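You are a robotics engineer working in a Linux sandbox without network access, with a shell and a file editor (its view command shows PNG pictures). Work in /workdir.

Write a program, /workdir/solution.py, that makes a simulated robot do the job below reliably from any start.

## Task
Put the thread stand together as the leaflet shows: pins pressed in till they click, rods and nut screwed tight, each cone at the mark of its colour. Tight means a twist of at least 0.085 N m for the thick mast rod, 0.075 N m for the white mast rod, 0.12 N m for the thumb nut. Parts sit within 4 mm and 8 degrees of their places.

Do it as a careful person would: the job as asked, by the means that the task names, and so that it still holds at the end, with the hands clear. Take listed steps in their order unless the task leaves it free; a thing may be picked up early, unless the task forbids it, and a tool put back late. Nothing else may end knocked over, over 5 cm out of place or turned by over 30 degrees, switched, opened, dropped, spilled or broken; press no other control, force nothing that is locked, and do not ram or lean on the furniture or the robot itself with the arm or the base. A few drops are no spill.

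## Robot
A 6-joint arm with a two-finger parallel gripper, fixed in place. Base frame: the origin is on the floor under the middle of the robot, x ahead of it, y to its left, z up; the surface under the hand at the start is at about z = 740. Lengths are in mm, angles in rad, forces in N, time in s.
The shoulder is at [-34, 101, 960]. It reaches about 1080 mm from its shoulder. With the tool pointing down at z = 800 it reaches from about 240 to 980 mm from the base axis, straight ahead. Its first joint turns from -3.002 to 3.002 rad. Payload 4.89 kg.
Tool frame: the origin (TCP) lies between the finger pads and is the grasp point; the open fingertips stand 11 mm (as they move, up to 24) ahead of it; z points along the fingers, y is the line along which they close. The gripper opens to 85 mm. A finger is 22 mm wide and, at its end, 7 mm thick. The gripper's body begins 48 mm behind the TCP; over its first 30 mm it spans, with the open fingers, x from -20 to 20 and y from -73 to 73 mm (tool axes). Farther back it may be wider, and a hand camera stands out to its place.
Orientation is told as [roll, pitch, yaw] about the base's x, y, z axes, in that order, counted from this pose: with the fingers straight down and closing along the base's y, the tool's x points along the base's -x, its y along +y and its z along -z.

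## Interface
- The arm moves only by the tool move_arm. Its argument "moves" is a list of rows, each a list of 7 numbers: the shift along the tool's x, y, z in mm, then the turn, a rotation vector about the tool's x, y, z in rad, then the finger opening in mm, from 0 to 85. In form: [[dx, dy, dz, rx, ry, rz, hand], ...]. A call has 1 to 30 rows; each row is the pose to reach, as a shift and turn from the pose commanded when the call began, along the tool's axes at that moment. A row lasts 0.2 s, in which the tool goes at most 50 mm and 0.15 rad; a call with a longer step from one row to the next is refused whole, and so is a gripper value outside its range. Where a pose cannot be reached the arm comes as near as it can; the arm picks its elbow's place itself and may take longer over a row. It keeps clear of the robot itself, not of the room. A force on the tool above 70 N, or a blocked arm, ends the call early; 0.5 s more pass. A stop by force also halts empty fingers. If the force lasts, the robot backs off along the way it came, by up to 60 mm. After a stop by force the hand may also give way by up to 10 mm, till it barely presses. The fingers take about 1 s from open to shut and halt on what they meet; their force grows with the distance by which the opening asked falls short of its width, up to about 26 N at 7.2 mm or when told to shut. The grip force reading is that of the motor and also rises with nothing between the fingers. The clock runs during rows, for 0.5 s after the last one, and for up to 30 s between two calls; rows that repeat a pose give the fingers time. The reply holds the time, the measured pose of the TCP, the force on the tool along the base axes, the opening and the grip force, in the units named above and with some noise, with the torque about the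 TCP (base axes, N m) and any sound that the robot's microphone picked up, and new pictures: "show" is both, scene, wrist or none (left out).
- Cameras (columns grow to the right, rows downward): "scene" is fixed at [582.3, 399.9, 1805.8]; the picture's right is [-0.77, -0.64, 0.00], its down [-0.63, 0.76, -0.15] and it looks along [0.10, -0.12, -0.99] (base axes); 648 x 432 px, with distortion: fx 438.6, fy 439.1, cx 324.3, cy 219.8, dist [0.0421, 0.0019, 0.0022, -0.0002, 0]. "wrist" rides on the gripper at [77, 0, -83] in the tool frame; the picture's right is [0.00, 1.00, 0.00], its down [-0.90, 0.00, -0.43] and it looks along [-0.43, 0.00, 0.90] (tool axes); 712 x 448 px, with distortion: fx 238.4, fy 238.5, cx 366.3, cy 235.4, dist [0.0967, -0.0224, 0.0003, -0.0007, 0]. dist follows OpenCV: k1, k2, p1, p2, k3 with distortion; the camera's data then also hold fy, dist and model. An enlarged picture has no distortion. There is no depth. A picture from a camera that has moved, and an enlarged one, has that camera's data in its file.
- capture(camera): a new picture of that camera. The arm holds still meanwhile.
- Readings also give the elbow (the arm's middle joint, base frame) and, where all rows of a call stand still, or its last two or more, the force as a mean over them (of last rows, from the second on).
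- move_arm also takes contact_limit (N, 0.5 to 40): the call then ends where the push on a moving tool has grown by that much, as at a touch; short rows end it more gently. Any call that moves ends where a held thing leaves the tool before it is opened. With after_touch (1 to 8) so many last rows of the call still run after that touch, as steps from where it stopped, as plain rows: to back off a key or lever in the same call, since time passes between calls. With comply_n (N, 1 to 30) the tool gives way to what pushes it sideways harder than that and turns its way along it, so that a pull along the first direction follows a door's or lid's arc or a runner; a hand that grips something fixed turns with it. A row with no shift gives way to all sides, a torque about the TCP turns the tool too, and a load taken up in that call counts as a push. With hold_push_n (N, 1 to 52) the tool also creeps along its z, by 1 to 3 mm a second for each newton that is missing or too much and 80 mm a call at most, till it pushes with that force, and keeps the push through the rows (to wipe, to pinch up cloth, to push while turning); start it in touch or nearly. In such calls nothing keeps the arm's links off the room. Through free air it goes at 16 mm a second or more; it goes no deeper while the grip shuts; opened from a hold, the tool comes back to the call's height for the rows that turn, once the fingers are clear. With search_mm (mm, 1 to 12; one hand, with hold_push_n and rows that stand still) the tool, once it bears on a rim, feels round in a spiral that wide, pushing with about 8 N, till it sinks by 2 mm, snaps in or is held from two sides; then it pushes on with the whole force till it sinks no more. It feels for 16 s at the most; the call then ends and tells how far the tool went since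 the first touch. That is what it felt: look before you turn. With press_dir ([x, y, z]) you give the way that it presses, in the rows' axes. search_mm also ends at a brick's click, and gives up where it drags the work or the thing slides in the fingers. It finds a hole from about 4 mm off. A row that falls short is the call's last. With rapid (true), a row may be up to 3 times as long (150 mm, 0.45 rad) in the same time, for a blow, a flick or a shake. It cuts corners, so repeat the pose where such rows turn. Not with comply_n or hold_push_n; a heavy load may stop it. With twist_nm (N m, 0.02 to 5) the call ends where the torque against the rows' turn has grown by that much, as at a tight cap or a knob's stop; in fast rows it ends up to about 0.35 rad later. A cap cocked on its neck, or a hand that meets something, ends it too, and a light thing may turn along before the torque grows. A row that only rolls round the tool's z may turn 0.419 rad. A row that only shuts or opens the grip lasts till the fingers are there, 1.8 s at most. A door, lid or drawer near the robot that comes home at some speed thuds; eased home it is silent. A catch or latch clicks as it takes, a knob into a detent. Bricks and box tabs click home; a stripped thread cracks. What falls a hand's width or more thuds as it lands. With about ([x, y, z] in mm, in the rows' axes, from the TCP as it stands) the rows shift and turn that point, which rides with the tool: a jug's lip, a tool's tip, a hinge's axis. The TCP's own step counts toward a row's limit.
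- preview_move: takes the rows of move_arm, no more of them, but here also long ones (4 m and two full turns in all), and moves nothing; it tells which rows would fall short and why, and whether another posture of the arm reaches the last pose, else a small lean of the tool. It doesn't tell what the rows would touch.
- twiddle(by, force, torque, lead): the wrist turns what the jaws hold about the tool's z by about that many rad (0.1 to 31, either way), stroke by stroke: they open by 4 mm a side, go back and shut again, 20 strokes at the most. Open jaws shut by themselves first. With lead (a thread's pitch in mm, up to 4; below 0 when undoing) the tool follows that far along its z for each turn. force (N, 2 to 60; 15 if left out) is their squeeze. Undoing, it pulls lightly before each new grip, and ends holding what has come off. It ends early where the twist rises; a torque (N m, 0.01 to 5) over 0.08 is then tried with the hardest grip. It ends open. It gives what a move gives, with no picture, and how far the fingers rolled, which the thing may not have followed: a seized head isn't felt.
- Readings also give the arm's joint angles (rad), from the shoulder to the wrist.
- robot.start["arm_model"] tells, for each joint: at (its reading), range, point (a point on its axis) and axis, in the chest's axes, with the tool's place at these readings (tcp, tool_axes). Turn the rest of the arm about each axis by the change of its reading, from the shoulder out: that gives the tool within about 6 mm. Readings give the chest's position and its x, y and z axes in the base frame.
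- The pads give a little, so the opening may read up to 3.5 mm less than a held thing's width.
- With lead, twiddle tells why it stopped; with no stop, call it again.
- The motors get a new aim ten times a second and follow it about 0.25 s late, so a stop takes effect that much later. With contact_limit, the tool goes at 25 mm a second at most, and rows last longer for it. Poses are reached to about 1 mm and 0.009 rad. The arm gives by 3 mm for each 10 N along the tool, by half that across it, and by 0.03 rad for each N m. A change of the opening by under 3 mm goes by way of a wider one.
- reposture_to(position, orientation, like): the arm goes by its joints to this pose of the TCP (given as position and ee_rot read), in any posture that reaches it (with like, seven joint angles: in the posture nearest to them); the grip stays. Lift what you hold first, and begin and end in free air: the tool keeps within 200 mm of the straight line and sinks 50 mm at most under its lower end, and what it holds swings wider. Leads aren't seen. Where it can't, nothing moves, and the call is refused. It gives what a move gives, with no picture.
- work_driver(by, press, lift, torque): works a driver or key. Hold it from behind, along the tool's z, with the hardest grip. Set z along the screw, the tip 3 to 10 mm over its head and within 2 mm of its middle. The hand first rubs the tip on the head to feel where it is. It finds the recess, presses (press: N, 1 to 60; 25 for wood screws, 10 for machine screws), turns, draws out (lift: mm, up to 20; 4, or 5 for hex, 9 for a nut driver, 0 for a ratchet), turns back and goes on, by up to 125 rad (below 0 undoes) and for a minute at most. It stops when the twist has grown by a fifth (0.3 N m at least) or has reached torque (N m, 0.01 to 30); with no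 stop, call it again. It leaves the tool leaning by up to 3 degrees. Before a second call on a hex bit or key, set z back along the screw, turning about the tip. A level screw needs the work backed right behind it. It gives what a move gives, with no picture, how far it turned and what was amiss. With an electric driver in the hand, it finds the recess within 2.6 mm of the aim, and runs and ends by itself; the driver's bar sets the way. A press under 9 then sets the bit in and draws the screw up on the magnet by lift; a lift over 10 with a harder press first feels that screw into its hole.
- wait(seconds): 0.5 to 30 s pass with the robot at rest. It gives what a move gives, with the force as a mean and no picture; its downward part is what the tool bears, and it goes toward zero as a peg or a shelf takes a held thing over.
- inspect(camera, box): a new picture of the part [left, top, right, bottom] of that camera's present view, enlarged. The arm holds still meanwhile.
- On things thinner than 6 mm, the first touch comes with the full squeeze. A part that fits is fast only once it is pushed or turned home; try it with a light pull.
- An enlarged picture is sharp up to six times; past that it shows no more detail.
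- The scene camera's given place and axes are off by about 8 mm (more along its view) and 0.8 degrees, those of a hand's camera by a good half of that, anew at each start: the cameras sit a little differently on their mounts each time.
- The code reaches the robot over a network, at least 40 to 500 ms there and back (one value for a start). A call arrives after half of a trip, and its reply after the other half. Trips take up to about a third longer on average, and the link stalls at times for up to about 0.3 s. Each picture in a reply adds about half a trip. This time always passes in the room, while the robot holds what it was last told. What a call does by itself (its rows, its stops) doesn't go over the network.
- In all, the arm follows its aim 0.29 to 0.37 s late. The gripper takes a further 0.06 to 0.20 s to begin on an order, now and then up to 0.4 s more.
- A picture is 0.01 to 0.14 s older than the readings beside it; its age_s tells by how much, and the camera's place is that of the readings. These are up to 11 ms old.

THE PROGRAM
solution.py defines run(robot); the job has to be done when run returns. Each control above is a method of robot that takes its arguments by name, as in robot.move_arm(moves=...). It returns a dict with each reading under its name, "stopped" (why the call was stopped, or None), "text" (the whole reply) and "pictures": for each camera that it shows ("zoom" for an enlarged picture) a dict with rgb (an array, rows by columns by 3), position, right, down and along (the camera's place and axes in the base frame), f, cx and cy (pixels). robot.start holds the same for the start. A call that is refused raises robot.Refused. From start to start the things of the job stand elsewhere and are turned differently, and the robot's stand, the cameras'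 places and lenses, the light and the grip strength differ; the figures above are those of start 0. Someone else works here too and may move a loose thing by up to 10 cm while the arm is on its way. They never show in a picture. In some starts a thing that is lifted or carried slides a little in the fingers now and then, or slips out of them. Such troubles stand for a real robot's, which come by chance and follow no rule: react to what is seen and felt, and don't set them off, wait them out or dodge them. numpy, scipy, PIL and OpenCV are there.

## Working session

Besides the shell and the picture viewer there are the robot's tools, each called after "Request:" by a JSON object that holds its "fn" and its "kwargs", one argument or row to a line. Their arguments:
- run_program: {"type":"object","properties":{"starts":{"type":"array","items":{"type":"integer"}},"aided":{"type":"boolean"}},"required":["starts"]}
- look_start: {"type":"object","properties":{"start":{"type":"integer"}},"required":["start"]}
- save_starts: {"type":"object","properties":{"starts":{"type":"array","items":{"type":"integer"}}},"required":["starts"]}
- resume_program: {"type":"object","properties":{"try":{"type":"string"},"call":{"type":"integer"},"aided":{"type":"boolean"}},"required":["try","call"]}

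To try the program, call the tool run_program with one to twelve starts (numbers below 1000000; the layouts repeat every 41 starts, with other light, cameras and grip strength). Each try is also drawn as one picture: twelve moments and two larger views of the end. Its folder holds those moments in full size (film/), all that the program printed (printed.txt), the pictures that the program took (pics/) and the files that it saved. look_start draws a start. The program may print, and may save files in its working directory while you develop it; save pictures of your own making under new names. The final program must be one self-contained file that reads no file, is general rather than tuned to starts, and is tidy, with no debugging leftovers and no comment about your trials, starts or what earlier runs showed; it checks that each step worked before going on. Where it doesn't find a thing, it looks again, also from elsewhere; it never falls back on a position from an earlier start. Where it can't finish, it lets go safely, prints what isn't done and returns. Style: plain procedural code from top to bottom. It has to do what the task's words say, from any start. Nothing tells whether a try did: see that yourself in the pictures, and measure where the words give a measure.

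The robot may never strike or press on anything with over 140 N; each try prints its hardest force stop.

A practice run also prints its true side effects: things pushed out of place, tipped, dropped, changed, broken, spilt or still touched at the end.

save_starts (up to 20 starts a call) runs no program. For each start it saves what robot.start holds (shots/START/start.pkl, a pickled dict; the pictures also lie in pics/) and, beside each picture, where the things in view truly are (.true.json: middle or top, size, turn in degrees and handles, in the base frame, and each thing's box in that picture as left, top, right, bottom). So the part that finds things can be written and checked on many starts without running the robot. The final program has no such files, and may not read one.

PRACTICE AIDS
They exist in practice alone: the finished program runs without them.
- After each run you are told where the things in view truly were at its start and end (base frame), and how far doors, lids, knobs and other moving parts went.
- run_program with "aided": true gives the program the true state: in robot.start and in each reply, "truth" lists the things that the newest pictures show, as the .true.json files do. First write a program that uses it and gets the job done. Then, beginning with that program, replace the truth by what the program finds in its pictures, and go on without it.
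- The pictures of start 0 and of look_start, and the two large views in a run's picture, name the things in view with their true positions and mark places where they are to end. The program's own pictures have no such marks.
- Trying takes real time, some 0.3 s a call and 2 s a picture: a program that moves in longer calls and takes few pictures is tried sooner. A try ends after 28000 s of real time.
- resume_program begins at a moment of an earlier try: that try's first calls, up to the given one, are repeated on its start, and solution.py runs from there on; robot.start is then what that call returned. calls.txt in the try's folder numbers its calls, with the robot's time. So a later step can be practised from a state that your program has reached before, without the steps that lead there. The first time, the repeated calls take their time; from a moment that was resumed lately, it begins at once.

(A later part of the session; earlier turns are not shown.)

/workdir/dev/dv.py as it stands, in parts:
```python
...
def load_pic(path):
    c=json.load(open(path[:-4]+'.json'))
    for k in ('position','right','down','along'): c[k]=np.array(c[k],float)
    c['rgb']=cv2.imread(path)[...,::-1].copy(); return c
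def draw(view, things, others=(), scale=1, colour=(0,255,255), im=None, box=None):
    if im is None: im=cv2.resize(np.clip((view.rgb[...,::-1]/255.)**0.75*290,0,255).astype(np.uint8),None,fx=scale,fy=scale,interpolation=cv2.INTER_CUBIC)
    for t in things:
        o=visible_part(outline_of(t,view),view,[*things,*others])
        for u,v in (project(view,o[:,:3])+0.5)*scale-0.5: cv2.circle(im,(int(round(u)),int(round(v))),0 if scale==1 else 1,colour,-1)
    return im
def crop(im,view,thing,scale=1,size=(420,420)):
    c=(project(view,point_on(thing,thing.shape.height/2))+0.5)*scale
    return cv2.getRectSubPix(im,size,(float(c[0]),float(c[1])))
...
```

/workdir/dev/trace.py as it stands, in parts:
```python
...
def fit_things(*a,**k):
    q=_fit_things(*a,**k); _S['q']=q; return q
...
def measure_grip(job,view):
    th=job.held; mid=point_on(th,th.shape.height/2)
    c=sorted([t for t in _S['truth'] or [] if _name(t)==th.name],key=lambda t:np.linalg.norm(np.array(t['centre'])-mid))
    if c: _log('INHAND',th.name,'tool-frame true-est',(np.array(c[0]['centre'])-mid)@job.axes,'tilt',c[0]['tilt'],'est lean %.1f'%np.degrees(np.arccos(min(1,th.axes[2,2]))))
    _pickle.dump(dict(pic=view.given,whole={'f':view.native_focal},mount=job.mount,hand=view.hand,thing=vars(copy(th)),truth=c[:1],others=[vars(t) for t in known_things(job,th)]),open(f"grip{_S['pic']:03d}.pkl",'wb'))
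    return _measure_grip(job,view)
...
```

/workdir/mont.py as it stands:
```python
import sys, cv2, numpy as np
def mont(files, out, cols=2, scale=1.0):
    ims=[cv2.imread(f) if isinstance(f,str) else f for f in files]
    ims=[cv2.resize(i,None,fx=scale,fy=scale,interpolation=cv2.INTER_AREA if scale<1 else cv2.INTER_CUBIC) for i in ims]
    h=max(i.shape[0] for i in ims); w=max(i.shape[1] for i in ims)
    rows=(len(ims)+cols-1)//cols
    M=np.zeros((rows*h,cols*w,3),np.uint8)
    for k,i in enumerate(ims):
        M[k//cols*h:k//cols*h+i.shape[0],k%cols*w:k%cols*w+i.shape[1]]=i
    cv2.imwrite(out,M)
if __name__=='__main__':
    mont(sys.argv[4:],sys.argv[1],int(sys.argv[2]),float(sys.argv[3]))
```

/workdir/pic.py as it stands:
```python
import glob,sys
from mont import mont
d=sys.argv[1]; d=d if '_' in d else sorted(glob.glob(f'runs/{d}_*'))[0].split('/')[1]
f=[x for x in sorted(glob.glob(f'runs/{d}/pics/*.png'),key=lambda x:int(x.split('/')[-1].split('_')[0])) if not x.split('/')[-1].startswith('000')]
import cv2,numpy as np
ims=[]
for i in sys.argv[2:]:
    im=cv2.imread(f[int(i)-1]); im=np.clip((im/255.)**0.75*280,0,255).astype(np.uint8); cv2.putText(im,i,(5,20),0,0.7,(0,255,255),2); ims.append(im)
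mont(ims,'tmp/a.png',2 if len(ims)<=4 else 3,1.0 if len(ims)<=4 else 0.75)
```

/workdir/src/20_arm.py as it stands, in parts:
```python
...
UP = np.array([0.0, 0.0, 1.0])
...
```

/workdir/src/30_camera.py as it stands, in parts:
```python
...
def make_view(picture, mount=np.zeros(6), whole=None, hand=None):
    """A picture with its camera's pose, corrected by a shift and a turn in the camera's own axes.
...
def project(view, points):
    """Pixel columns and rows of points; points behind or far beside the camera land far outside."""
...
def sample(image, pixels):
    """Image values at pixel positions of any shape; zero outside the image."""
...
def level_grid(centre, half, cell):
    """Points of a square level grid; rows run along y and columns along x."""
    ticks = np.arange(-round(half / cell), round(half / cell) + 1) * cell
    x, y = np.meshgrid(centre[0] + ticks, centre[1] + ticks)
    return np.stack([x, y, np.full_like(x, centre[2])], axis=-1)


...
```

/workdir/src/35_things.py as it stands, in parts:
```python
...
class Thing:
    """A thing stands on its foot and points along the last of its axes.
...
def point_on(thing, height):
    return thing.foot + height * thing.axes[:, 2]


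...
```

```bash
cd /workdir && cat runs/00[5-9]_start0/printed.txt | cut -c1-200 | grep -i -B1 -A3 "search\|push" | head -80
```

```text
[{'name': 'spool pin', 'centre': [712.0, 315.0, 791.0], 'size': [8.0, 8.0, 70.0], 'yaw': -169.0, 'tilt': 0, 'foot_top_z': [756.0, 826.0]}, {'name': 'spool pin', 'centre': [664.0, 113.0, 780.0], 'size'
[14] push 6: t=209.8 p=[711.3, 317.0, 819.7] e=[0.005, 0.0, -1.379] F=[0.9, 0.4, 5.7] T=[0.02, 0.01, 0.02] w=8.4 g=26.0 stop=None ['mean force: [0.13, 0.26, 5.69]']
[{'name': 'spool pin', 'centre': [712.0, 314.0, 791.0], 'size': [8.0, 8.0, 70.0], 'yaw': -169.0, 'tilt': 0, 'foot_top_z': [756.0, 826.0]}]
[16] push 10: t=212.5 p=[711.8, 317.1, 819.5] e=[0.003, 0.0, -1.379] F=[-1.3, 0.6, 9.3] T=[-0.03, 0.1, 0.03] w=8.4 g=26.1 stop=None ['mean force: [-1.15, -0.28, 9.09]']
[{'name': 'spool pin', 'centre': [712.0, 315.0, 791.0], 'size': [8.0, 8.0, 70.0], 'yaw': -169.0, 'tilt': 0, 'foot_top_z': [756.0, 826.0]}]
[18] push 15: t=215.2 p=[711.4, 317.6, 818.4] e=[0.007, 0.0, -1.379] F=[-0.5, 0.5, 12.6] T=[-0.02, 0.05, -0.01] w=8.4 g=26.0 stop=None ['mean force: [-0.48, 0.45, 13.2]']
[{'name': 'spool pin', 'centre': [712.0, 315.0, 791.0], 'size': [8.0, 8.0, 70.0], 'yaw': -170.0, 'tilt': 1, 'foot_top_z': [756.0, 826.0]}]
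[20] push 20: t=217.9 p=[711.9, 317.8, 807.9] e=[0.005, 0.0, -1.378] F=[-1.0, 1.8, 12.6] T=[0.01, 0.04, 0.02] w=8.4 g=26.3 stop=None ['mean force: [-0.72, 0.9, 13.76]']
[{'name': 'spool pin', 'centre': [712.0, 316.0, 791.0], 'size': [8.0, 8.0, 70.0], 'yaw': -170.0, 'tilt': 2, 'foot_top_z': [756.0, 826.0]}]
[22] push 25: t=220.5 p=[711.0, 319.3, 786.3] e=[0.007, 0.009, -1.377] F=[0.6, 6.4, 7.9] T=[0.25, -0.03, 0.02] w=8.4 g=25.9 stop=None ['mean force: [-0.51, 2.77, 12.72]']
[{'name': 'spool pin', 'centre': [711.0, 320.0, 785.0], 'size': [8.0, 8.0, 70.0], 'yaw': -179.0, 'tilt': 7, 'foot_top_z': [749.0, 820.0]}]
[24] push 30: t=223.2 p=[711.4, 318.8, 780.1] e=[0.004, 0.004, -1.378] F=[-5.6, 1.3, 29.6] T=[-0.01, 0.19, 0.0] w=8.4 g=26.0 stop=None ['mean force: [-4.44, 2.33, 24.3]', 'heard: snap']
[{'name': 'spool pin', 'centre': [711.0, 319.0, 780.0], 'size': [8.0, 8.0, 70.0], 'yaw': 180.0, 'tilt': 4, 'foot_top_z': [745.0, 815.0]}]
[26] push 35: t=225.9 p=[711.4, 318.8, 780.1] e=[0.004, 0.004, -1.378] F=[-9.1, 1.2, 34.2] T=[-0.02, 0.31, -0.02] w=8.4 g=26.1 stop=None ['mean force: [-7.5, 0.83, 34.14]']
[{'name': 'spool pin', 'centre': [711.0, 319.0, 780.0], 'size': [8.0, 8.0, 70.0], 'yaw': 180.0, 'tilt': 4, 'foot_top_z': [745.0, 815.0]}]
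[{'name': 'spool pin', 'centre': [711.0, 319.0, 780.0], 'size': [8.0, 8.0, 70.0], 'yaw': 180.0, 'tilt': 4, 'foot_top_z': [745.0, 815.0]}]
[29] pull: t=227.9 p=[711.4, 318.8, 780.1] e=[0.004, 0.004, -1.378] F=[-7.6, 0.4, 31.7] T=[0.0, 0.24, -0.02] w=7.6 g=26.3 stop=None ['mean force: [-6.41, 1.46, 31.34]']
--
[{'name': 'spool pin', 'centre': [712.0, 318.0, 780.0], 'size': [8.0, 8.0, 70.0], 'yaw': 180.0, 'tilt': 3, 'foot_top_z': [745.0, 815.0]}, {'name': 'spool pin', 'centre': [681.0, 231.0, 787.0], 'size':
[46] search: t=261.1 p=[678.5, 232.9, 800.8] e=[-0.061, 0.023, 0.709] F=[0.1, 0.5, -5.7] T=[0.0, 0.03, 0.0] w=7.7 g=25.9 stop=stopped in row 3: it sank and bears again, or is held from two sides; the 
[{'name': 'spool pin', 'centre': [712.0, 318.0, 780.0], 'size': [8.0, 8.0, 70.0], 'yaw': 180.0, 'tilt': 3, 'foot_top_z': [745.0, 815.0]}, {'name': 'spool pin', 'centre': [680.0, 232.0, 780.0], 'size':
[48] pull: t=262.9 p=[678.5, 233.2, 801.9] e=[-0.061, 0.023, 0.709] F=[0.1, 0.0, -8.7] T=[0.04, 0.09, 0.02] w=7.7 g=25.9 stop=None ['mean force: [0.19, 0.31, -8.84]']
[54] coarse: t=271.4 p=[709.4, 106.7, 850.8] e=[0.0, 0.0, -0.157] F=[-0.2, 0.3, 0.7] T=[-0.01, 0.04, 0.0] w=29.6 g=0.0 stop=None []
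```

```bash
cd /workdir && cat dev/e2.py; grep -h -B2 -A2 "search" runs/00[34]_start0/printed.txt runs/005_start0/printed.txt | cut -c1-420 | head -30; python3 pic.py 018_start2 25 45 51 61
```

```text
def run(robot):
    init(robot)
    R=down(0.)
    goto([763,98,920],down(-0.157),45); show('over')
    fine([763,98,870]); show('f')
    goto([763,98,812],step=20,hold=1); show('down')
    for i in range(2): goto(S['cp']); show('same')
    grip(0); show('grip'); snap('held0')
    goto([763,98,880],step=20); show('lift'); snap('held'); zoom(S['p']+[0,0,-30],100)
    goto([722,266,880],R); show('carry')
    fine([722,266,845]); show('over stud'); snap('over'); zoom([722,266,770],60)
    goto([722,266,820],step=3,contact_limit=3); show('touch')
    r=call('move_arm',moves=[[0,0,0,0,0,0,0]]*3,hold_push_n=8,search_mm=4); show('search'); sync(); zoom([722,266,770],60)
    for i in range(4):
        r=call('twiddle',by=25,force=25,torque=0.1,lead=1.0); show('twiddle'); print(truth('thick',r), truth('base',r))
        zoom([722,266,770],60)
        if r['stopped'] or 'rose' in r['text']: break
    sync(); S['grip']=40
    goto(S['p']+[0,0,80]); show('up'); snap('up')
[14] over stud: t=17.6 p=[721.8, 266.6, 844.5] e=[0.0, 0.006, -0.003] F=[-0.1, 1.1, 0.0] T=[0.02, 0.01, 0.0] w=17.9 g=25.9 stop=None []
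[17] touch: t=20.4 p=[722.3, 265.8, 830.0] e=[-0.002, 0.0, -0.004] F=[0.5, -0.3, 0.0] T=[0.03, 0.0, 0.01] w=17.9 g=26.0 stop=stopped in row 7: the force on the tool changed by as much as was asked; the commanded pose now lies on the row's line, as far along as the tool got ["stopped in row 7: the force on the tool changed by as much as was asked; the commanded pose now lies on the row's line, as far along as the tool
[18] search: t=25.2 p=[722.2, 265.6, 829.9] e=[0.001, -0.007, -0.004] F=[0.7, 0.7, 0.8] T=[-0.01, -0.05, -0.03] w=17.9 g=26.2 stop=stopped in row 3: it sank and bears again, or is held from two sides; the commanded pose is now the measured one ['mean force: [0.56, -2.19, 6.99]', 'the tool went since the first touch: [-0.2, -0.2, -0.1]', 'stopped in row 3: it sank and bears again, or is held from two sides; the comman
[20] twiddle: t=90.5 p=[721.3, 265.8, 826.4] e=[0.003, 0.005, -2.449] F=[0.0, 0.2, 0.6] T=[0.01, -0.01, -0.01] w=28.0 g=0.1 stop=None ['mean force: [0.16, 0.07, 0.0]', 'fingers rolled: 18.151', 'strokes: 7']
[{'name': 'thick mast rod', 'centre': [721.0, 266.0, 808.0], 'size': [19.0, 19.0, 97.0], 'yaw': -50.0, 'tilt': 0, 'foot_top_z': [759.0, 856.0]}] [{'name': 'thread stand base', 'centre': [721.0, 266.0, 754.0], 'size': [184.0, 184.0, 28.0], 'yaw': -109.0, 'tilt': 0, 'foot_top_z': [740.0, 768.0]}]
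--
[45] touch: t=250.3 p=[681.6, 231.3, 814.4] e=[-0.002, 0.007, 0.712] F=[-0.6, 1.1, -3.7] T=[0.0, -0.01, -0.01] w=8.1 g=25.6 stop=stopped in row 5: the force on the tool changed by as much as was asked; the commanded pose now lies on the row's line, as far along as the tool got ["stopped in row 5: the force on the tool changed by as much as was asked; the commanded pose now lies on the row's line, as far along as the 
[{'name': 'spool pin', 'centre': [712.0, 318.0, 780.0], 'size': [8.0, 8.0, 70.0], 'yaw': 180.0, 'tilt': 3, 'foot_top_z': [745.0, 815.0]}, {'name': 'spool pin', 'centre': [681.0, 231.0, 787.0], 'size': [8.0, 8.0, 70.0], 'yaw': -45.0, 'tilt': 1, 'foot_top_z': [751.0, 822.0]}, {'name': 'spool pin', 'centre': [708.0, 106.0, 780.0], 'size': [8.0, 8.0, 70.0], 'yaw': -99.0, 'tilt': 0, 'foot_top_z': [745.0, 815.0]}, {'name':
[46] search: t=261.1 p=[678.5, 232.9, 800.8] e=[-0.061, 0.023, 0.709] F=[0.1, 0.5, -5.7] T=[0.0, 0.03, 0.0] w=7.7 g=25.9 stop=stopped in row 3: it sank and bears again, or is held from two sides; the commanded pose is now the measured one ['mean force: [-1.01, 1.17, 8.05]', 'the tool went since the first touch: [-3.2, 1.8, -11.7]', 'heard: snap', 'stopped in row 3: it sank and bears again, or is held from two sides; 
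[{'name': 'spool pin', 'centre': [712.0, 318.0, 780.0], 'size': [8.0, 8.0, 70.0], 'yaw': 180.0, 'tilt': 3, 'foot_top_z': [745.0, 815.0]}, {'name': 'spool pin', 'centre': [680.0, 232.0, 780.0], 'size': [8.0, 8.0, 70.0], 'yaw': -34.0, 'tilt': 4, 'foot_top_z': [745.0, 815.0]}]
[48] pull: t=262.9 p=[678.5, 233.2, 801.9] e=[-0.061, 0.023, 0.709] F=[0.1, 0.0, -8.7] T=[0.04, 0.09, 0.02] w=7.7 g=25.9 stop=None ['mean force: [0.19, 0.31, -8.84]']
```

View /workdir/tmp/a.png

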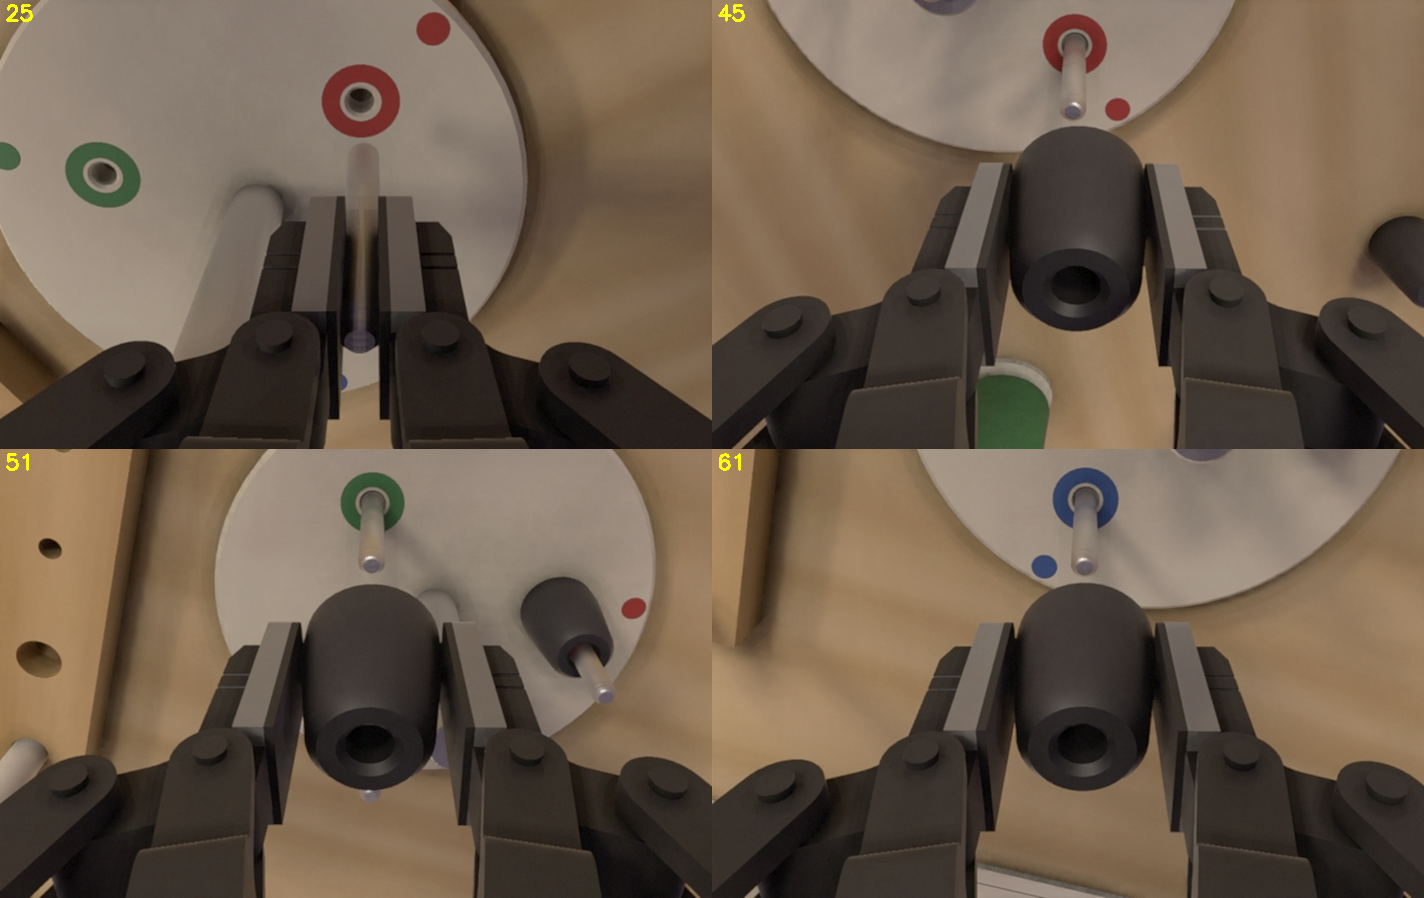

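```bash
cd /workdir && cat > dev/grips.py <<'EOF'
exec(open('/workdir/dev/dv.py').read())
def mk(d):
    t=Thing(d['kind'],d['foot'],d['axes'],d['colour'],d['place']); return t
def load_grip(f):
    g=pickle.load(open(f,'rb'))
    view=make_view(g['pic'],g['mount'],g['whole'],g['hand'])
    return view,mk(g['thing']),[mk(o) for o in g['others']],(g['truth'] or [None])[0]
def all_grips(pat='runs/018_*/grip*.pkl'):
    return sorted(glob.glob('/workdir/'+pat))
EOF
cat > dev/t_g1.py <<'EOF'
exec(open('/workdir/dev/grips.py').read())
import collections
by=collections.defaultdict(list)
for f in all_grips():
    v,t,o,tr=load_grip(f); by[t.kind].append(f)
print({k:len(v) for k,v in by.items()})
ims=[]
for k in sys.argv[1:]:
  fs=by[k]
  for f in fs[::max(1,len(fs)//4)][:4]:
    v,t,o,tr=load_grip(f)
    if tr: t.foot+=np.array(tr['centre'])-point_on(t,t.shape.height/2)
    im=draw(v,[t],o,2)
    ims.append(crop(im,v,t,2,(340,620)))
mont(ims,'tmp/a.png',4)
EOF
python3 dev/t_g1.py pin "thick rod"
```

```text
{'thick rod': 6, 'pin': 17, 'holder': 35, 'cone': 5, 'white rod': 5, 'ring': 24}
```

View /workdir/tmp/a.png

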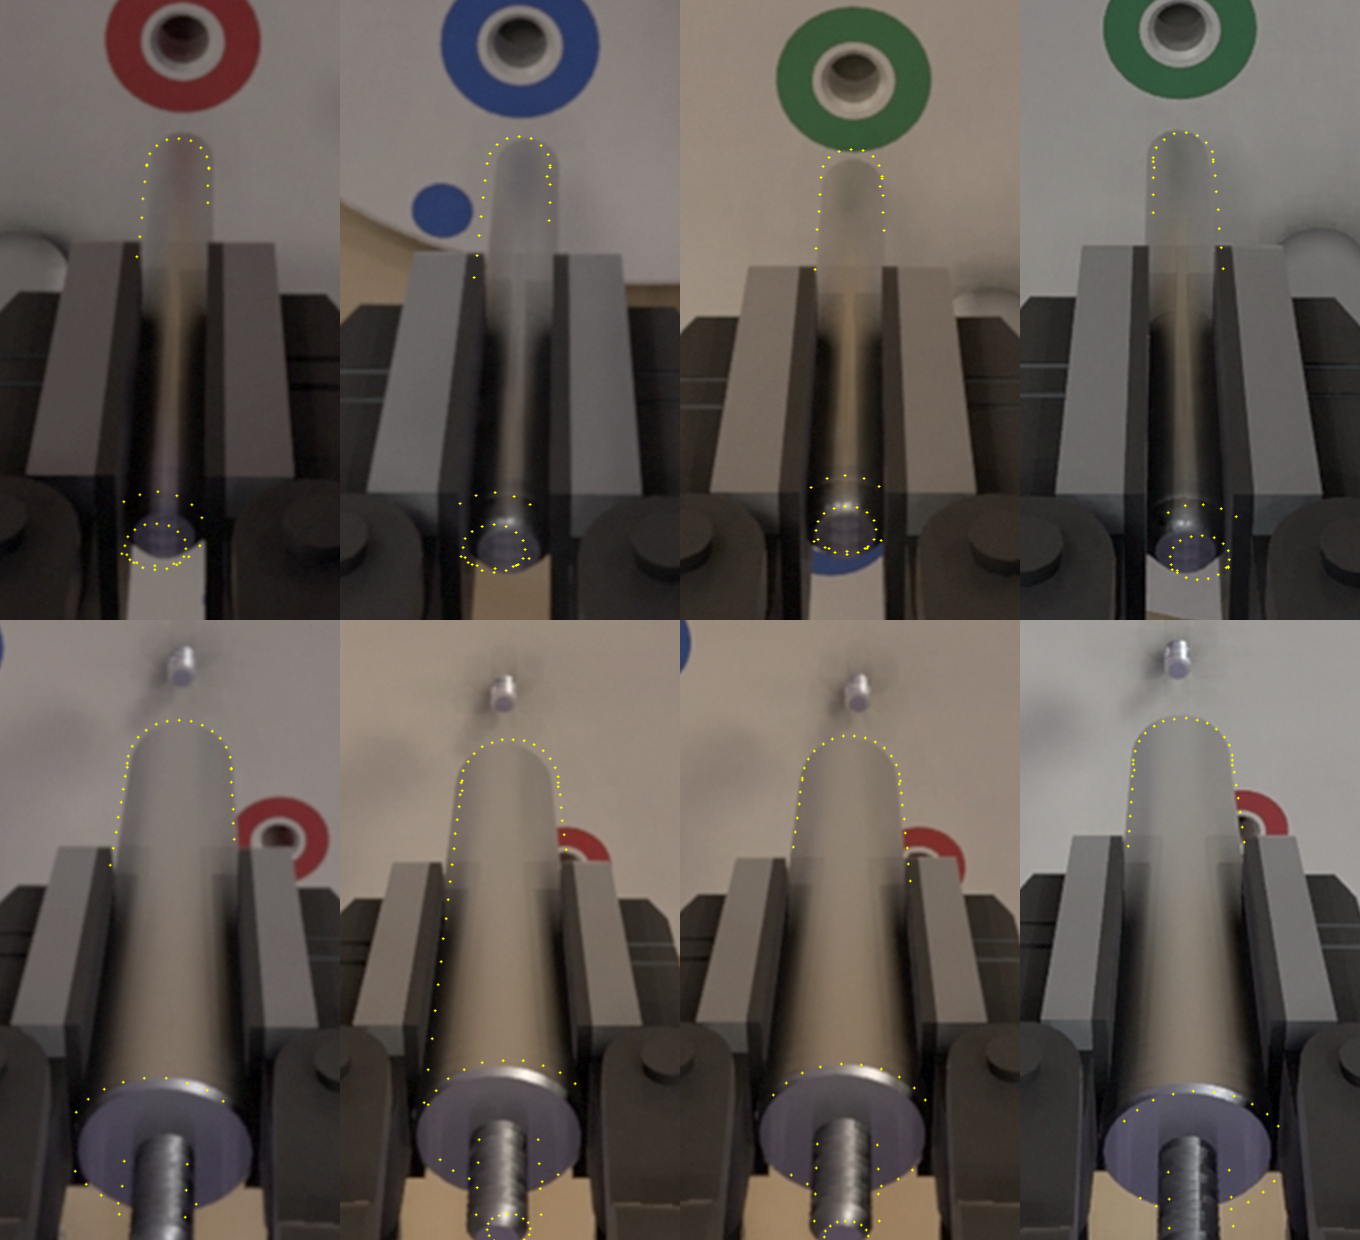

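```bash
cd /workdir && for s in 1 2 3 4; do echo start $s; awk '/> pick_up/{f=1} /INHAND/{if(f){print; f=0}}' runs/018_start$s/trace.txt | sed 's/  */ /g; s/tool-frame true-est//' ; done; grep -h DROP runs/01[5-8]*/trace.txt | cut -c1-250; cat runs/018_start3/printed.txt
```

```text
start 1
[35] INHAND thick rod  [-1.3 -0. -0.1] tilt 0 est lean 0.2
[102] INHAND pin  [-0.8 -0.4 0.1] tilt 0 est lean 0.3
[139] INHAND pin  [-0.1 -0.2 -0.3] tilt 0 est lean 0.3
[213] INHAND pin  [-0.2 -0.2 0.3] tilt 0 est lean 0.3
[268] INHAND holder  [0.6 0.4 0.6] tilt 0 est lean 0.2
start 2
[32] INHAND thick rod  [-0.1 0.5 0.6] tilt 0 est lean 0.1
[108] INHAND pin  [ 0.5 0.7 -0.1] tilt 0 est lean 0.2
[143] INHAND pin  [0.9 0.3 0.3] tilt 0 est lean 0.4
[196] INHAND pin  [ 0.5 -0.1 0.7] tilt 0 est lean 0.2
[250] INHAND holder  [ 1. -0.1 -0.1] tilt 0 est lean 0.1
[270] INHAND holder  [1.4 0.1 0.2] tilt 0 est lean 0.2
[311] INHAND holder  [ 1.1 -0.5 0.6] tilt 0 est lean 0.3
[329] INHAND red cone  [ 0.9 -0. 0. ] tilt 0 est lean 0.3
[347] INHAND green cone  [ 0.5 0.2 -0.6] tilt 0 est lean 0.2
[367] INHAND blue cone  [ 0.8 -0. -0.3] tilt 0 est lean 0.3
[384] INHAND white rod  [ 2.5 -0.3 12.3] tilt 3 est lean 0.3
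[487] INHAND ring  [-1.7 0.1 0.8] tilt 0 est lean 0.1
start 3
[31] INHAND thick rod  [-0.3 0.3 -0.5] tilt 0 est lean 0.1
[110] INHAND pin  [-1. 0.2 -0.4] tilt 0 est lean 0.2
[146] INHAND pin  [-0.9 -0. 0.1] tilt 0 est lean 0.2
[198] INHAND pin  [-0.5 0.4 -0. ] tilt 0 est lean 0.2
[233] INHAND holder  [-0.3 0. -0.1] tilt 0 est lean 0.2
[253] INHAND holder  [-0.8 -0.3 -0.5] tilt 0 est lean 0.1
[281] INHAND holder  [-0.3 0.2 -0.1] tilt 1 est lean 0.4
[338] INHAND red cone  [-0.2 -0.1 -0. ] tilt 0 est lean 0.1
[356] INHAND green cone  [-1.4 -0.2 2.3] tilt 1 est lean 0.1
start 4
[34] INHAND thick rod  [-0.6 -0.3 -0.3] tilt 0 est lean 0.2
[122] INHAND pin  [-0.8 0.4 -0.4] tilt 0 est lean 0.1
[157] INHAND pin  [-0.8 0.2 -0.3] tilt 0 est lean 0.1
[374]     DROP the blue cone slipped out of the fingers tcp [755.  347.  937.1] base [713.4 353.6 739.9] {('blue thread cone', 779.0, 405.0, 778.0, 94)}
Trying again: the hand met something on its way.
Trying again: the holder does not go into its place.
Trying again: the blue cone slipped out of the fingers.
Trying again: the blue cone is nowhere to be seen.
Trying again: the blue cone is nowhere to be seen.
Trying again: the blue cone is nowhere to be seen.
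Trying again: the blue cone is nowhere to be seen.
Stopped: the blue cone is nowhere to be seen. Not done: blue cone, white rod, ring, nut.
```

```bash
cd /workdir && cat > tr.sh <<'EOF'
#!/bin/bash
# tr.sh RUN_startS FROM TO [grep-v pattern]
d=/workdir/runs/$1; [ -d "$d" ] || d=$(ls -d /workdir/runs/$1_* | head -1)
awk -v a=${2:-0} -v b=${3:-9999} '{n=substr($1,2)+0} n>=a && n<=b' $d/trace.txt | grep -v "\. wait\|> choose_\|> travel\|> mean_tw\|> take_aim\|> locate_st\|> refresh\|< choose_\|${4:-zzzz}" | sed "s/{'contact_limit': \([0-9.]*\)}/L\1/; s/stopped in row \([0-9]*\): the force on the tool changed.*/TOUCH r\1/; s/ t=[0-9.]*//; s/ Tz=[-0-9.]*//; s/, / /g; s/tool-frame //; s/ tyaw=.*//; s/\. move/m/; s/  */ /g" | cut -c1-150
EOF
./tr.sh 018_start2 266 300 "confirm pic.*loose"; ./tr.sh 018_start3 253 275 "confirm pic.*loose"
```

```text
[266] m 6 L5 p=[93.8 569.5 793.6] F=[0.5 0.0 0.0] w=32.1 
[266] > seat_part holder
[267] m 17 L5 p=[93.9 569.4 871.9] F=[-0.1 -0.4 0.3] w=32.1 
[268] m 10 p=[312.1 588.3 883.5] F=[-0.8 0.4 -0.4] w=32.1 
[269] confirm pic 50 <base done [317.1 639.2 740.3] lean0.0> q=0.77 moved=[-0.4 0.1 0. ] true-est=[-0.1 -1.2 -0.3] ttilt=0
[270] INHAND holder true-est [1.4 0.1 0.2] tilt 0 est lean 0.2
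[270] confirm pic 51 <holder held [312.4 588.8 855.1] lean0.1> q=0.79 moved=[ 0.5 0.7 -1.1] true-est=[-1.4 -1.8 0.9] ttilt=0
[270] > lower_into_place holder [0 0]
[271] m 8 L4 p=[310.9 586.7 850.3] F=[-0.4 1.0 0.1] w=32.1 
[272] m 20 L3 p=[311.2 586.9 812.8] F=[0.2 0.8 0.5] w=32.1 
[273] m 20 L3 p=[310.6 586.7 808.4] F=[1.9 -0.9 -1.1] w=32.1 TOUCH r5
[273] < lower_into_place 35.283 7s
[274] m 17 L5 p=[310.8 586.5 883.1] F=[0.2 -0.2 -0.1] w=32.1 
[275] INHAND holder true-est [ 2.3 -0.2 -0.3] tilt 0 est lean 0.1
[275] confirm pic 52 <holder held [311.1 587. 854.2] lean0.3> q=0.92 moved=[ 0. 0. -0.5] true-est=[-1.1 -1.9 0.8] ttilt=0
[275] > lower_into_place holder [0 0]
[276] m 8 L4 p=[310.5 585.2 850.3] F=[-0.3 0.1 0.2] w=32.1 
[277] m 20 L3 p=[310.9 587.3 813.7] F=[-1.4 -0.2 0.2] w=32.1 
[278] m 20 L3 p=[310.9 587.2 797.8] F=[3.8 1.4 -2.2] w=32.1 TOUCH r9
[278] < lower_into_place 46.387 7s
[279] m 19 L5 p=[310.9 587.1 887.6] F=[-0.9 -0.5 1.1] w=32.1 
[280] INHAND holder true-est [ 1.9 0.2 -1.3] tilt 1 est lean 0.3
[280] confirm pic 53 <holder held [311.3 587.5 858.9] lean1.5> q=0.80 moved=[0.1 0.1 0.2] true-est=[-1. -1.1 1.1] ttilt=1
[280] > lower_into_place holder [1.800 0]
[281] m 8 L4 p=[310.9 587.9 852.1] F=[0.5 0.3 0.4] w=32.1 
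[282] m 20 L3 p=[311.7 587.5 814.8] F=[0.0 -0.6 0.7] w=32.1 
[283] m 20 L3 p=[311.7 587.6 798.0] F=[0.9 0.1 -0.3] w=32.1 TOUCH r10
[283] < lower_into_place 46.005 7s
[284] m 19 L5 p=[311.6 587.1 883.9] F=[-0.3 0.0 -0.3] w=32.1 
[285] INHAND holder true-est [ 2.5 0.1 -0.7] tilt 1 est lean 0.1
[285] confirm pic 54 <holder held [311.7 587.2 854.6] lean0.3> q=0.71 moved=[ 0.2 0.3 -0.6] true-est=[-1.7 -2.2 1.4] ttilt=1
[285] > lower_into_place holder [-1.800 0]
[286] m 8 L4 p=[308.0 585.3 851.9] F=[0.1 -0.1 -0.5] w=32.1 
[287] m 20 L3 p=[311.0 587.8 813.8] F=[0.0 0.3 -0.2] w=32.1 
[288] m 20 L3 p=[311.9 587.2 798.9] F=[0.7 -0.2 -1.7] w=32.1 TOUCH r10
[288] < lower_into_place 45.749 5s
[289] m 19 L5 p=[311.2 587.7 886.3] F=[-0.2 -0.8 -0.4] w=32.1 
[290] INHAND holder true-est [ 2.2 -0. -1.9] tilt 1 est lean 0.2
[290] confirm pic 55 <holder held [311. 587.5 857.5] lean0.6> q=0.86 moved=[-0.2 -0.2 0.5] true-est=[-0.9 -1.4 1.5] ttilt=1
[290] > lower_into_place holder [0 1.800]
[291] m 8 L4 p=[309.7 588.8 850.9] F=[-0.5 0.4 0.0] w=32.1 
[292] m 20 L3 p=[311.5 587.4 812.3] F=[0.1 0.9 -0.6] w=32.1 
[293] m 20 L3 p=[312.4 588.1 783.5] F=[3.6 1.7 -0.3] w=32.1 TOUCH r18
[293] < lower_into_place 60.668 6s
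[293] > let_go seated
[294] m 1 p=[311.7 587.0 783.5] F=[0.75 0.19 0.19] w=45.8 
[295] m 12 L5 p=[311.5 587.8 833.7] F=[0.0 -0.9 -0.5] w=45.8 
[295] < seat_part None 57s
[295] > check_seated holder
[296] confirm pic 56 <holder seated [311. 587.3 756.3] lean0.0> q=0.98 moved=[-0.6 -0.1 0. ] true-est=[ 0. -1.3 -0.3] ttilt=0
[296] < do_step None 69s
[296] > do_step holder
[296] > pick_up <holder loose [ 90.3 711. 740.3] lean0.0>
[297] m 1 p=[311.5 587.8 833.6] F=[0.07 -0.04 0.04] w=51.9 
[298] m 8 L5 p=[312.2 587.9 864.1] F=[0.2 0.6 0.7] w=51.9 
[299] m 9 p=[90.8 710.6 865.6] F=[-0.9 0.2 0.1] w=51.9 
[253] INHAND holder true-est [-0.8 -0.3 -0.5] tilt 0 est lean 0.1
[253] UNCONFIRMED pic 46 <holder held [679.1 314. 854.5] lean0.1> q=0.61 moved=[0. 0. 0.] true-est=[ 0.9 -0. 0.5] ttilt=0
[253] > lower_into_place holder [0 0]
[254] m 8 L4 p=[678.6 315.9 850.7] F=[0.3 0.1 -0.1] w=30.1 
[255] m 20 L3 p=[677.2 315.9 812.3] F=[0.9 0.3 -0.1] w=30.1 
[256] m 20 L3 p=[677.4 315.6 789.0] F=[0.3 -0.3 -1.1] w=30.1 TOUCH r14
[256] < lower_into_place 53.993 8s
[257] m 20 L5 p=[676.9 316.6 882.1] F=[-0.4 -0.1 -0.2] w=30.1 
[258] INHAND holder true-est [-1. 0.1 -0. ] tilt 0 est lean 0.1
[258] UNCONFIRMED pic 47 <holder held [677. 316.6 854. ] lean0.1> q=0.53 moved=[0. 0. 0.] true-est=[1. 0.4 0. ] ttilt=0
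[258] > lower_into_place holder [0 0]
[259] m 8 L4 p=[677.3 315.3 848.7] F=[1.3 0.2 0.1] w=30.1 
[260] m 20 L3 p=[678.0 316.0 810.5] F=[-1.0 -0.4 -0.6] w=30.1 
[261] m 20 L3 p=[677.3 315.8 783.9] F=[0.5 0.4 0.1] w=30.1 TOUCH r16
[261] < lower_into_place 59.092 10s
[261] > let_go seated
[262] m 1 p=[677.3 315.8 783.8] F=[-0.07 -0.14 0.11] w=44.1 
[263] m 11 L5 p=[677.1 315.6 834.5] F=[-0.1 -0.8 0.3] w=44.1 
[263] < seat_part None 32s
[263] > check_seated holder
[264] confirm pic 48 <holder seated [678.1 315.3 755.9] lean0.0> q=0.97 moved=[ 0.6 -0.8 0. ] true-est=[-0.1 0.7 0.1] ttilt=0
[264] < do_step None 43s
[264] > do_step holder
[264] > pick_up <holder loose [767. 609.8 739.9] lean0.0>
[265] m 1 p=[677.1 315.6 834.4] F=[-0.2 0.0 0.05] w=51.9 
[266] m 13 L5 p=[676.2 316.9 890.4] F=[0.7 0.1 -0.1] w=51.9 
[267] m 10 p=[761.9 609.6 890.8] F=[-1.0 0.1 -0.4] w=51.9 
[268] m 6 L5 p=[764.9 609.3 866.8] F=[0.1 -0.1 0.4] w=51.9 
[269] UNCONFIRMED pic 49 <red cone loose [828. 547.6 739.9] lean0.0> q=0.16 moved=[0. 0. 0.] true-est=[-70. -46.6 -0.4] ttilt=0
[270] UNCONFIRMED pic 50 <red cone loose [828. 547.6 739.9] lean0.0> q=0.21 moved=[0. 0. 0.] true-est=[-70. -46.6 -0.4] ttilt=0
[271] SIGHTED <red cone loose [758. 500.2 739.9] lean0.0> true-est=[ 0. 0.8 -0.4] ttilt=0
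[273] m 12 L5 p=[762.6 608.1 814.5] F=[0.1 -0.4 0.9] w=51.9 
[275] m 11 L4 p=[764.1 606.9 768.9] F=[0.3 0.5 0.0] w=51.9 
```

```bash
cd /workdir && cat > dev/t_g2.py <<'EOF'
exec(open('/workdir/dev/grips.py').read())
import collections
by=collections.defaultdict(list)
for f in all_grips():
    v,t,o,tr=load_grip(f); by[t.kind].append(f)
ims=[]
for k,i in (('holder',0),('holder',-1),('cone',0),('white rod',-1),('ring',0),('thick rod',1)):
    f=by[k][i]
    v,t,o,tr=load_grip(f)
    if tr: t.foot+=np.array(tr['centre'])-point_on(t,t.shape.height/2)
    ax=v.hand[1]
    q=fit_things(v,[t],[[*2*ax[:,0],0,0,0],[*1.5*ax[:,1],0,0,0]],o); print(k,q)
    sc={'holder':2,'cone':1.5,'ring':2}.get(k,2)
    im=draw(v,[t],o,sc)
    ims.append(crop(im,v,t,sc,(480,560)))
mont(ims,'tmp/a.png',3)
import json
sizes=collections.defaultdict(set)
for f in glob.glob('shots/*/pics/*scene.true.json'):
    d=json.load(open(f)); d=d if isinstance(d,list) else d.get('things',d)
    for t in d: sizes[t['name']].add(tuple(t.get('size',())))
print({k:v for k,v in sizes.items() if k in KIND or 'cone' in k})
EOF
python3 dev/t_g2.py
```

```text
holder 0.8818927242564243
holder 0.862637999980896
cone 0.9227908505232871
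white rod 0.7839414255019654
ring 0.5944227100313421
thick rod 0.8868556980877766
{'thread stand base': {(184.0, 184.0, 28.0)}, 'cone holder': {(32.0, 32.0, 36.0)}, 'red thread cone': {(50.0, 52.0, 85.0)}, 'green thread cone': {(50.0, 52.0, 85.0)}, 'blue thread cone': {(50.0, 52.0, 85.0)}, 'thread guide ring': {(97.0, 97.0, 12.0)}, 'thick mast rod': {(19.0, 19.0, 97.0)}, 'white mast rod': {(17.0, 17.0, 96.0)}, 'thumb nut': {(27.0, 27.0, 16.0)}, 'spool pin': {(8.0, 8.0, 70.0)}, 'pin block': {(50.0, 250.0, 20.0)}}
```

View /workdir/tmp/a.png

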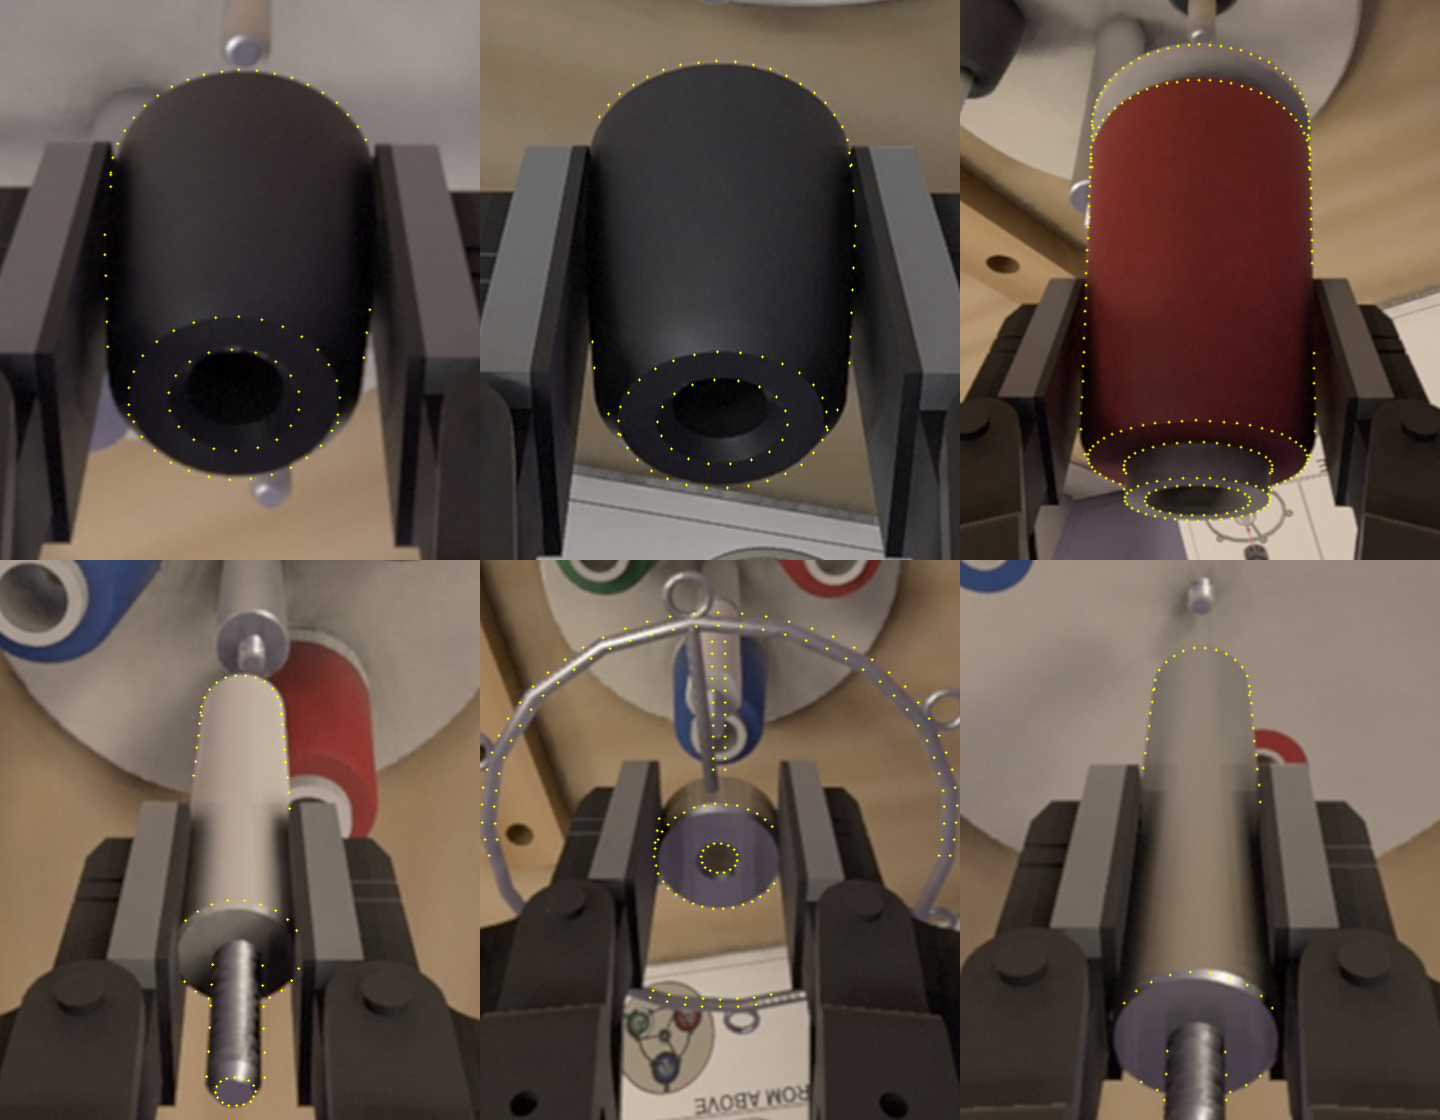

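```bash
cd /workdir && cat > dev/t_r2.py <<'EOF'
exec(open('/workdir/dev/grips.py').read())
f=[x for x in sorted(glob.glob('runs/018_start2/pics/*.png'),key=lambda x:int(x.split('/')[-1].split('_')[0])) if not x.split('/')[-1].startswith('000')]
g=pickle.load(open('runs/018_start2/grip097.pkl','rb'))
ims=[]
for i in (92,93):
    v=make_view(load_pic(f[i-1]),g['mount'],g['whole'])
    t=Thing('ring',[286.1,305.5,740.3])
    grid=level_grid(t.foot+6*UP,62,0.18)
    im=sample(v.rgb[...,::-1].copy(),project(v,grid))[::-1].copy()
    im=np.clip((im/255.)**0.8*300,0,255).astype(np.uint8)
    c=im.shape[0]//2
    for r in (12.5,44,47,55): cv2.circle(im,(c,c),int(r/0.18),(0,255,255),1)
    ims.append(im)
mont(ims,'tmp/a.png',2)
EOF
python3 dev/t_r2.py
```

```text
(no output)
```

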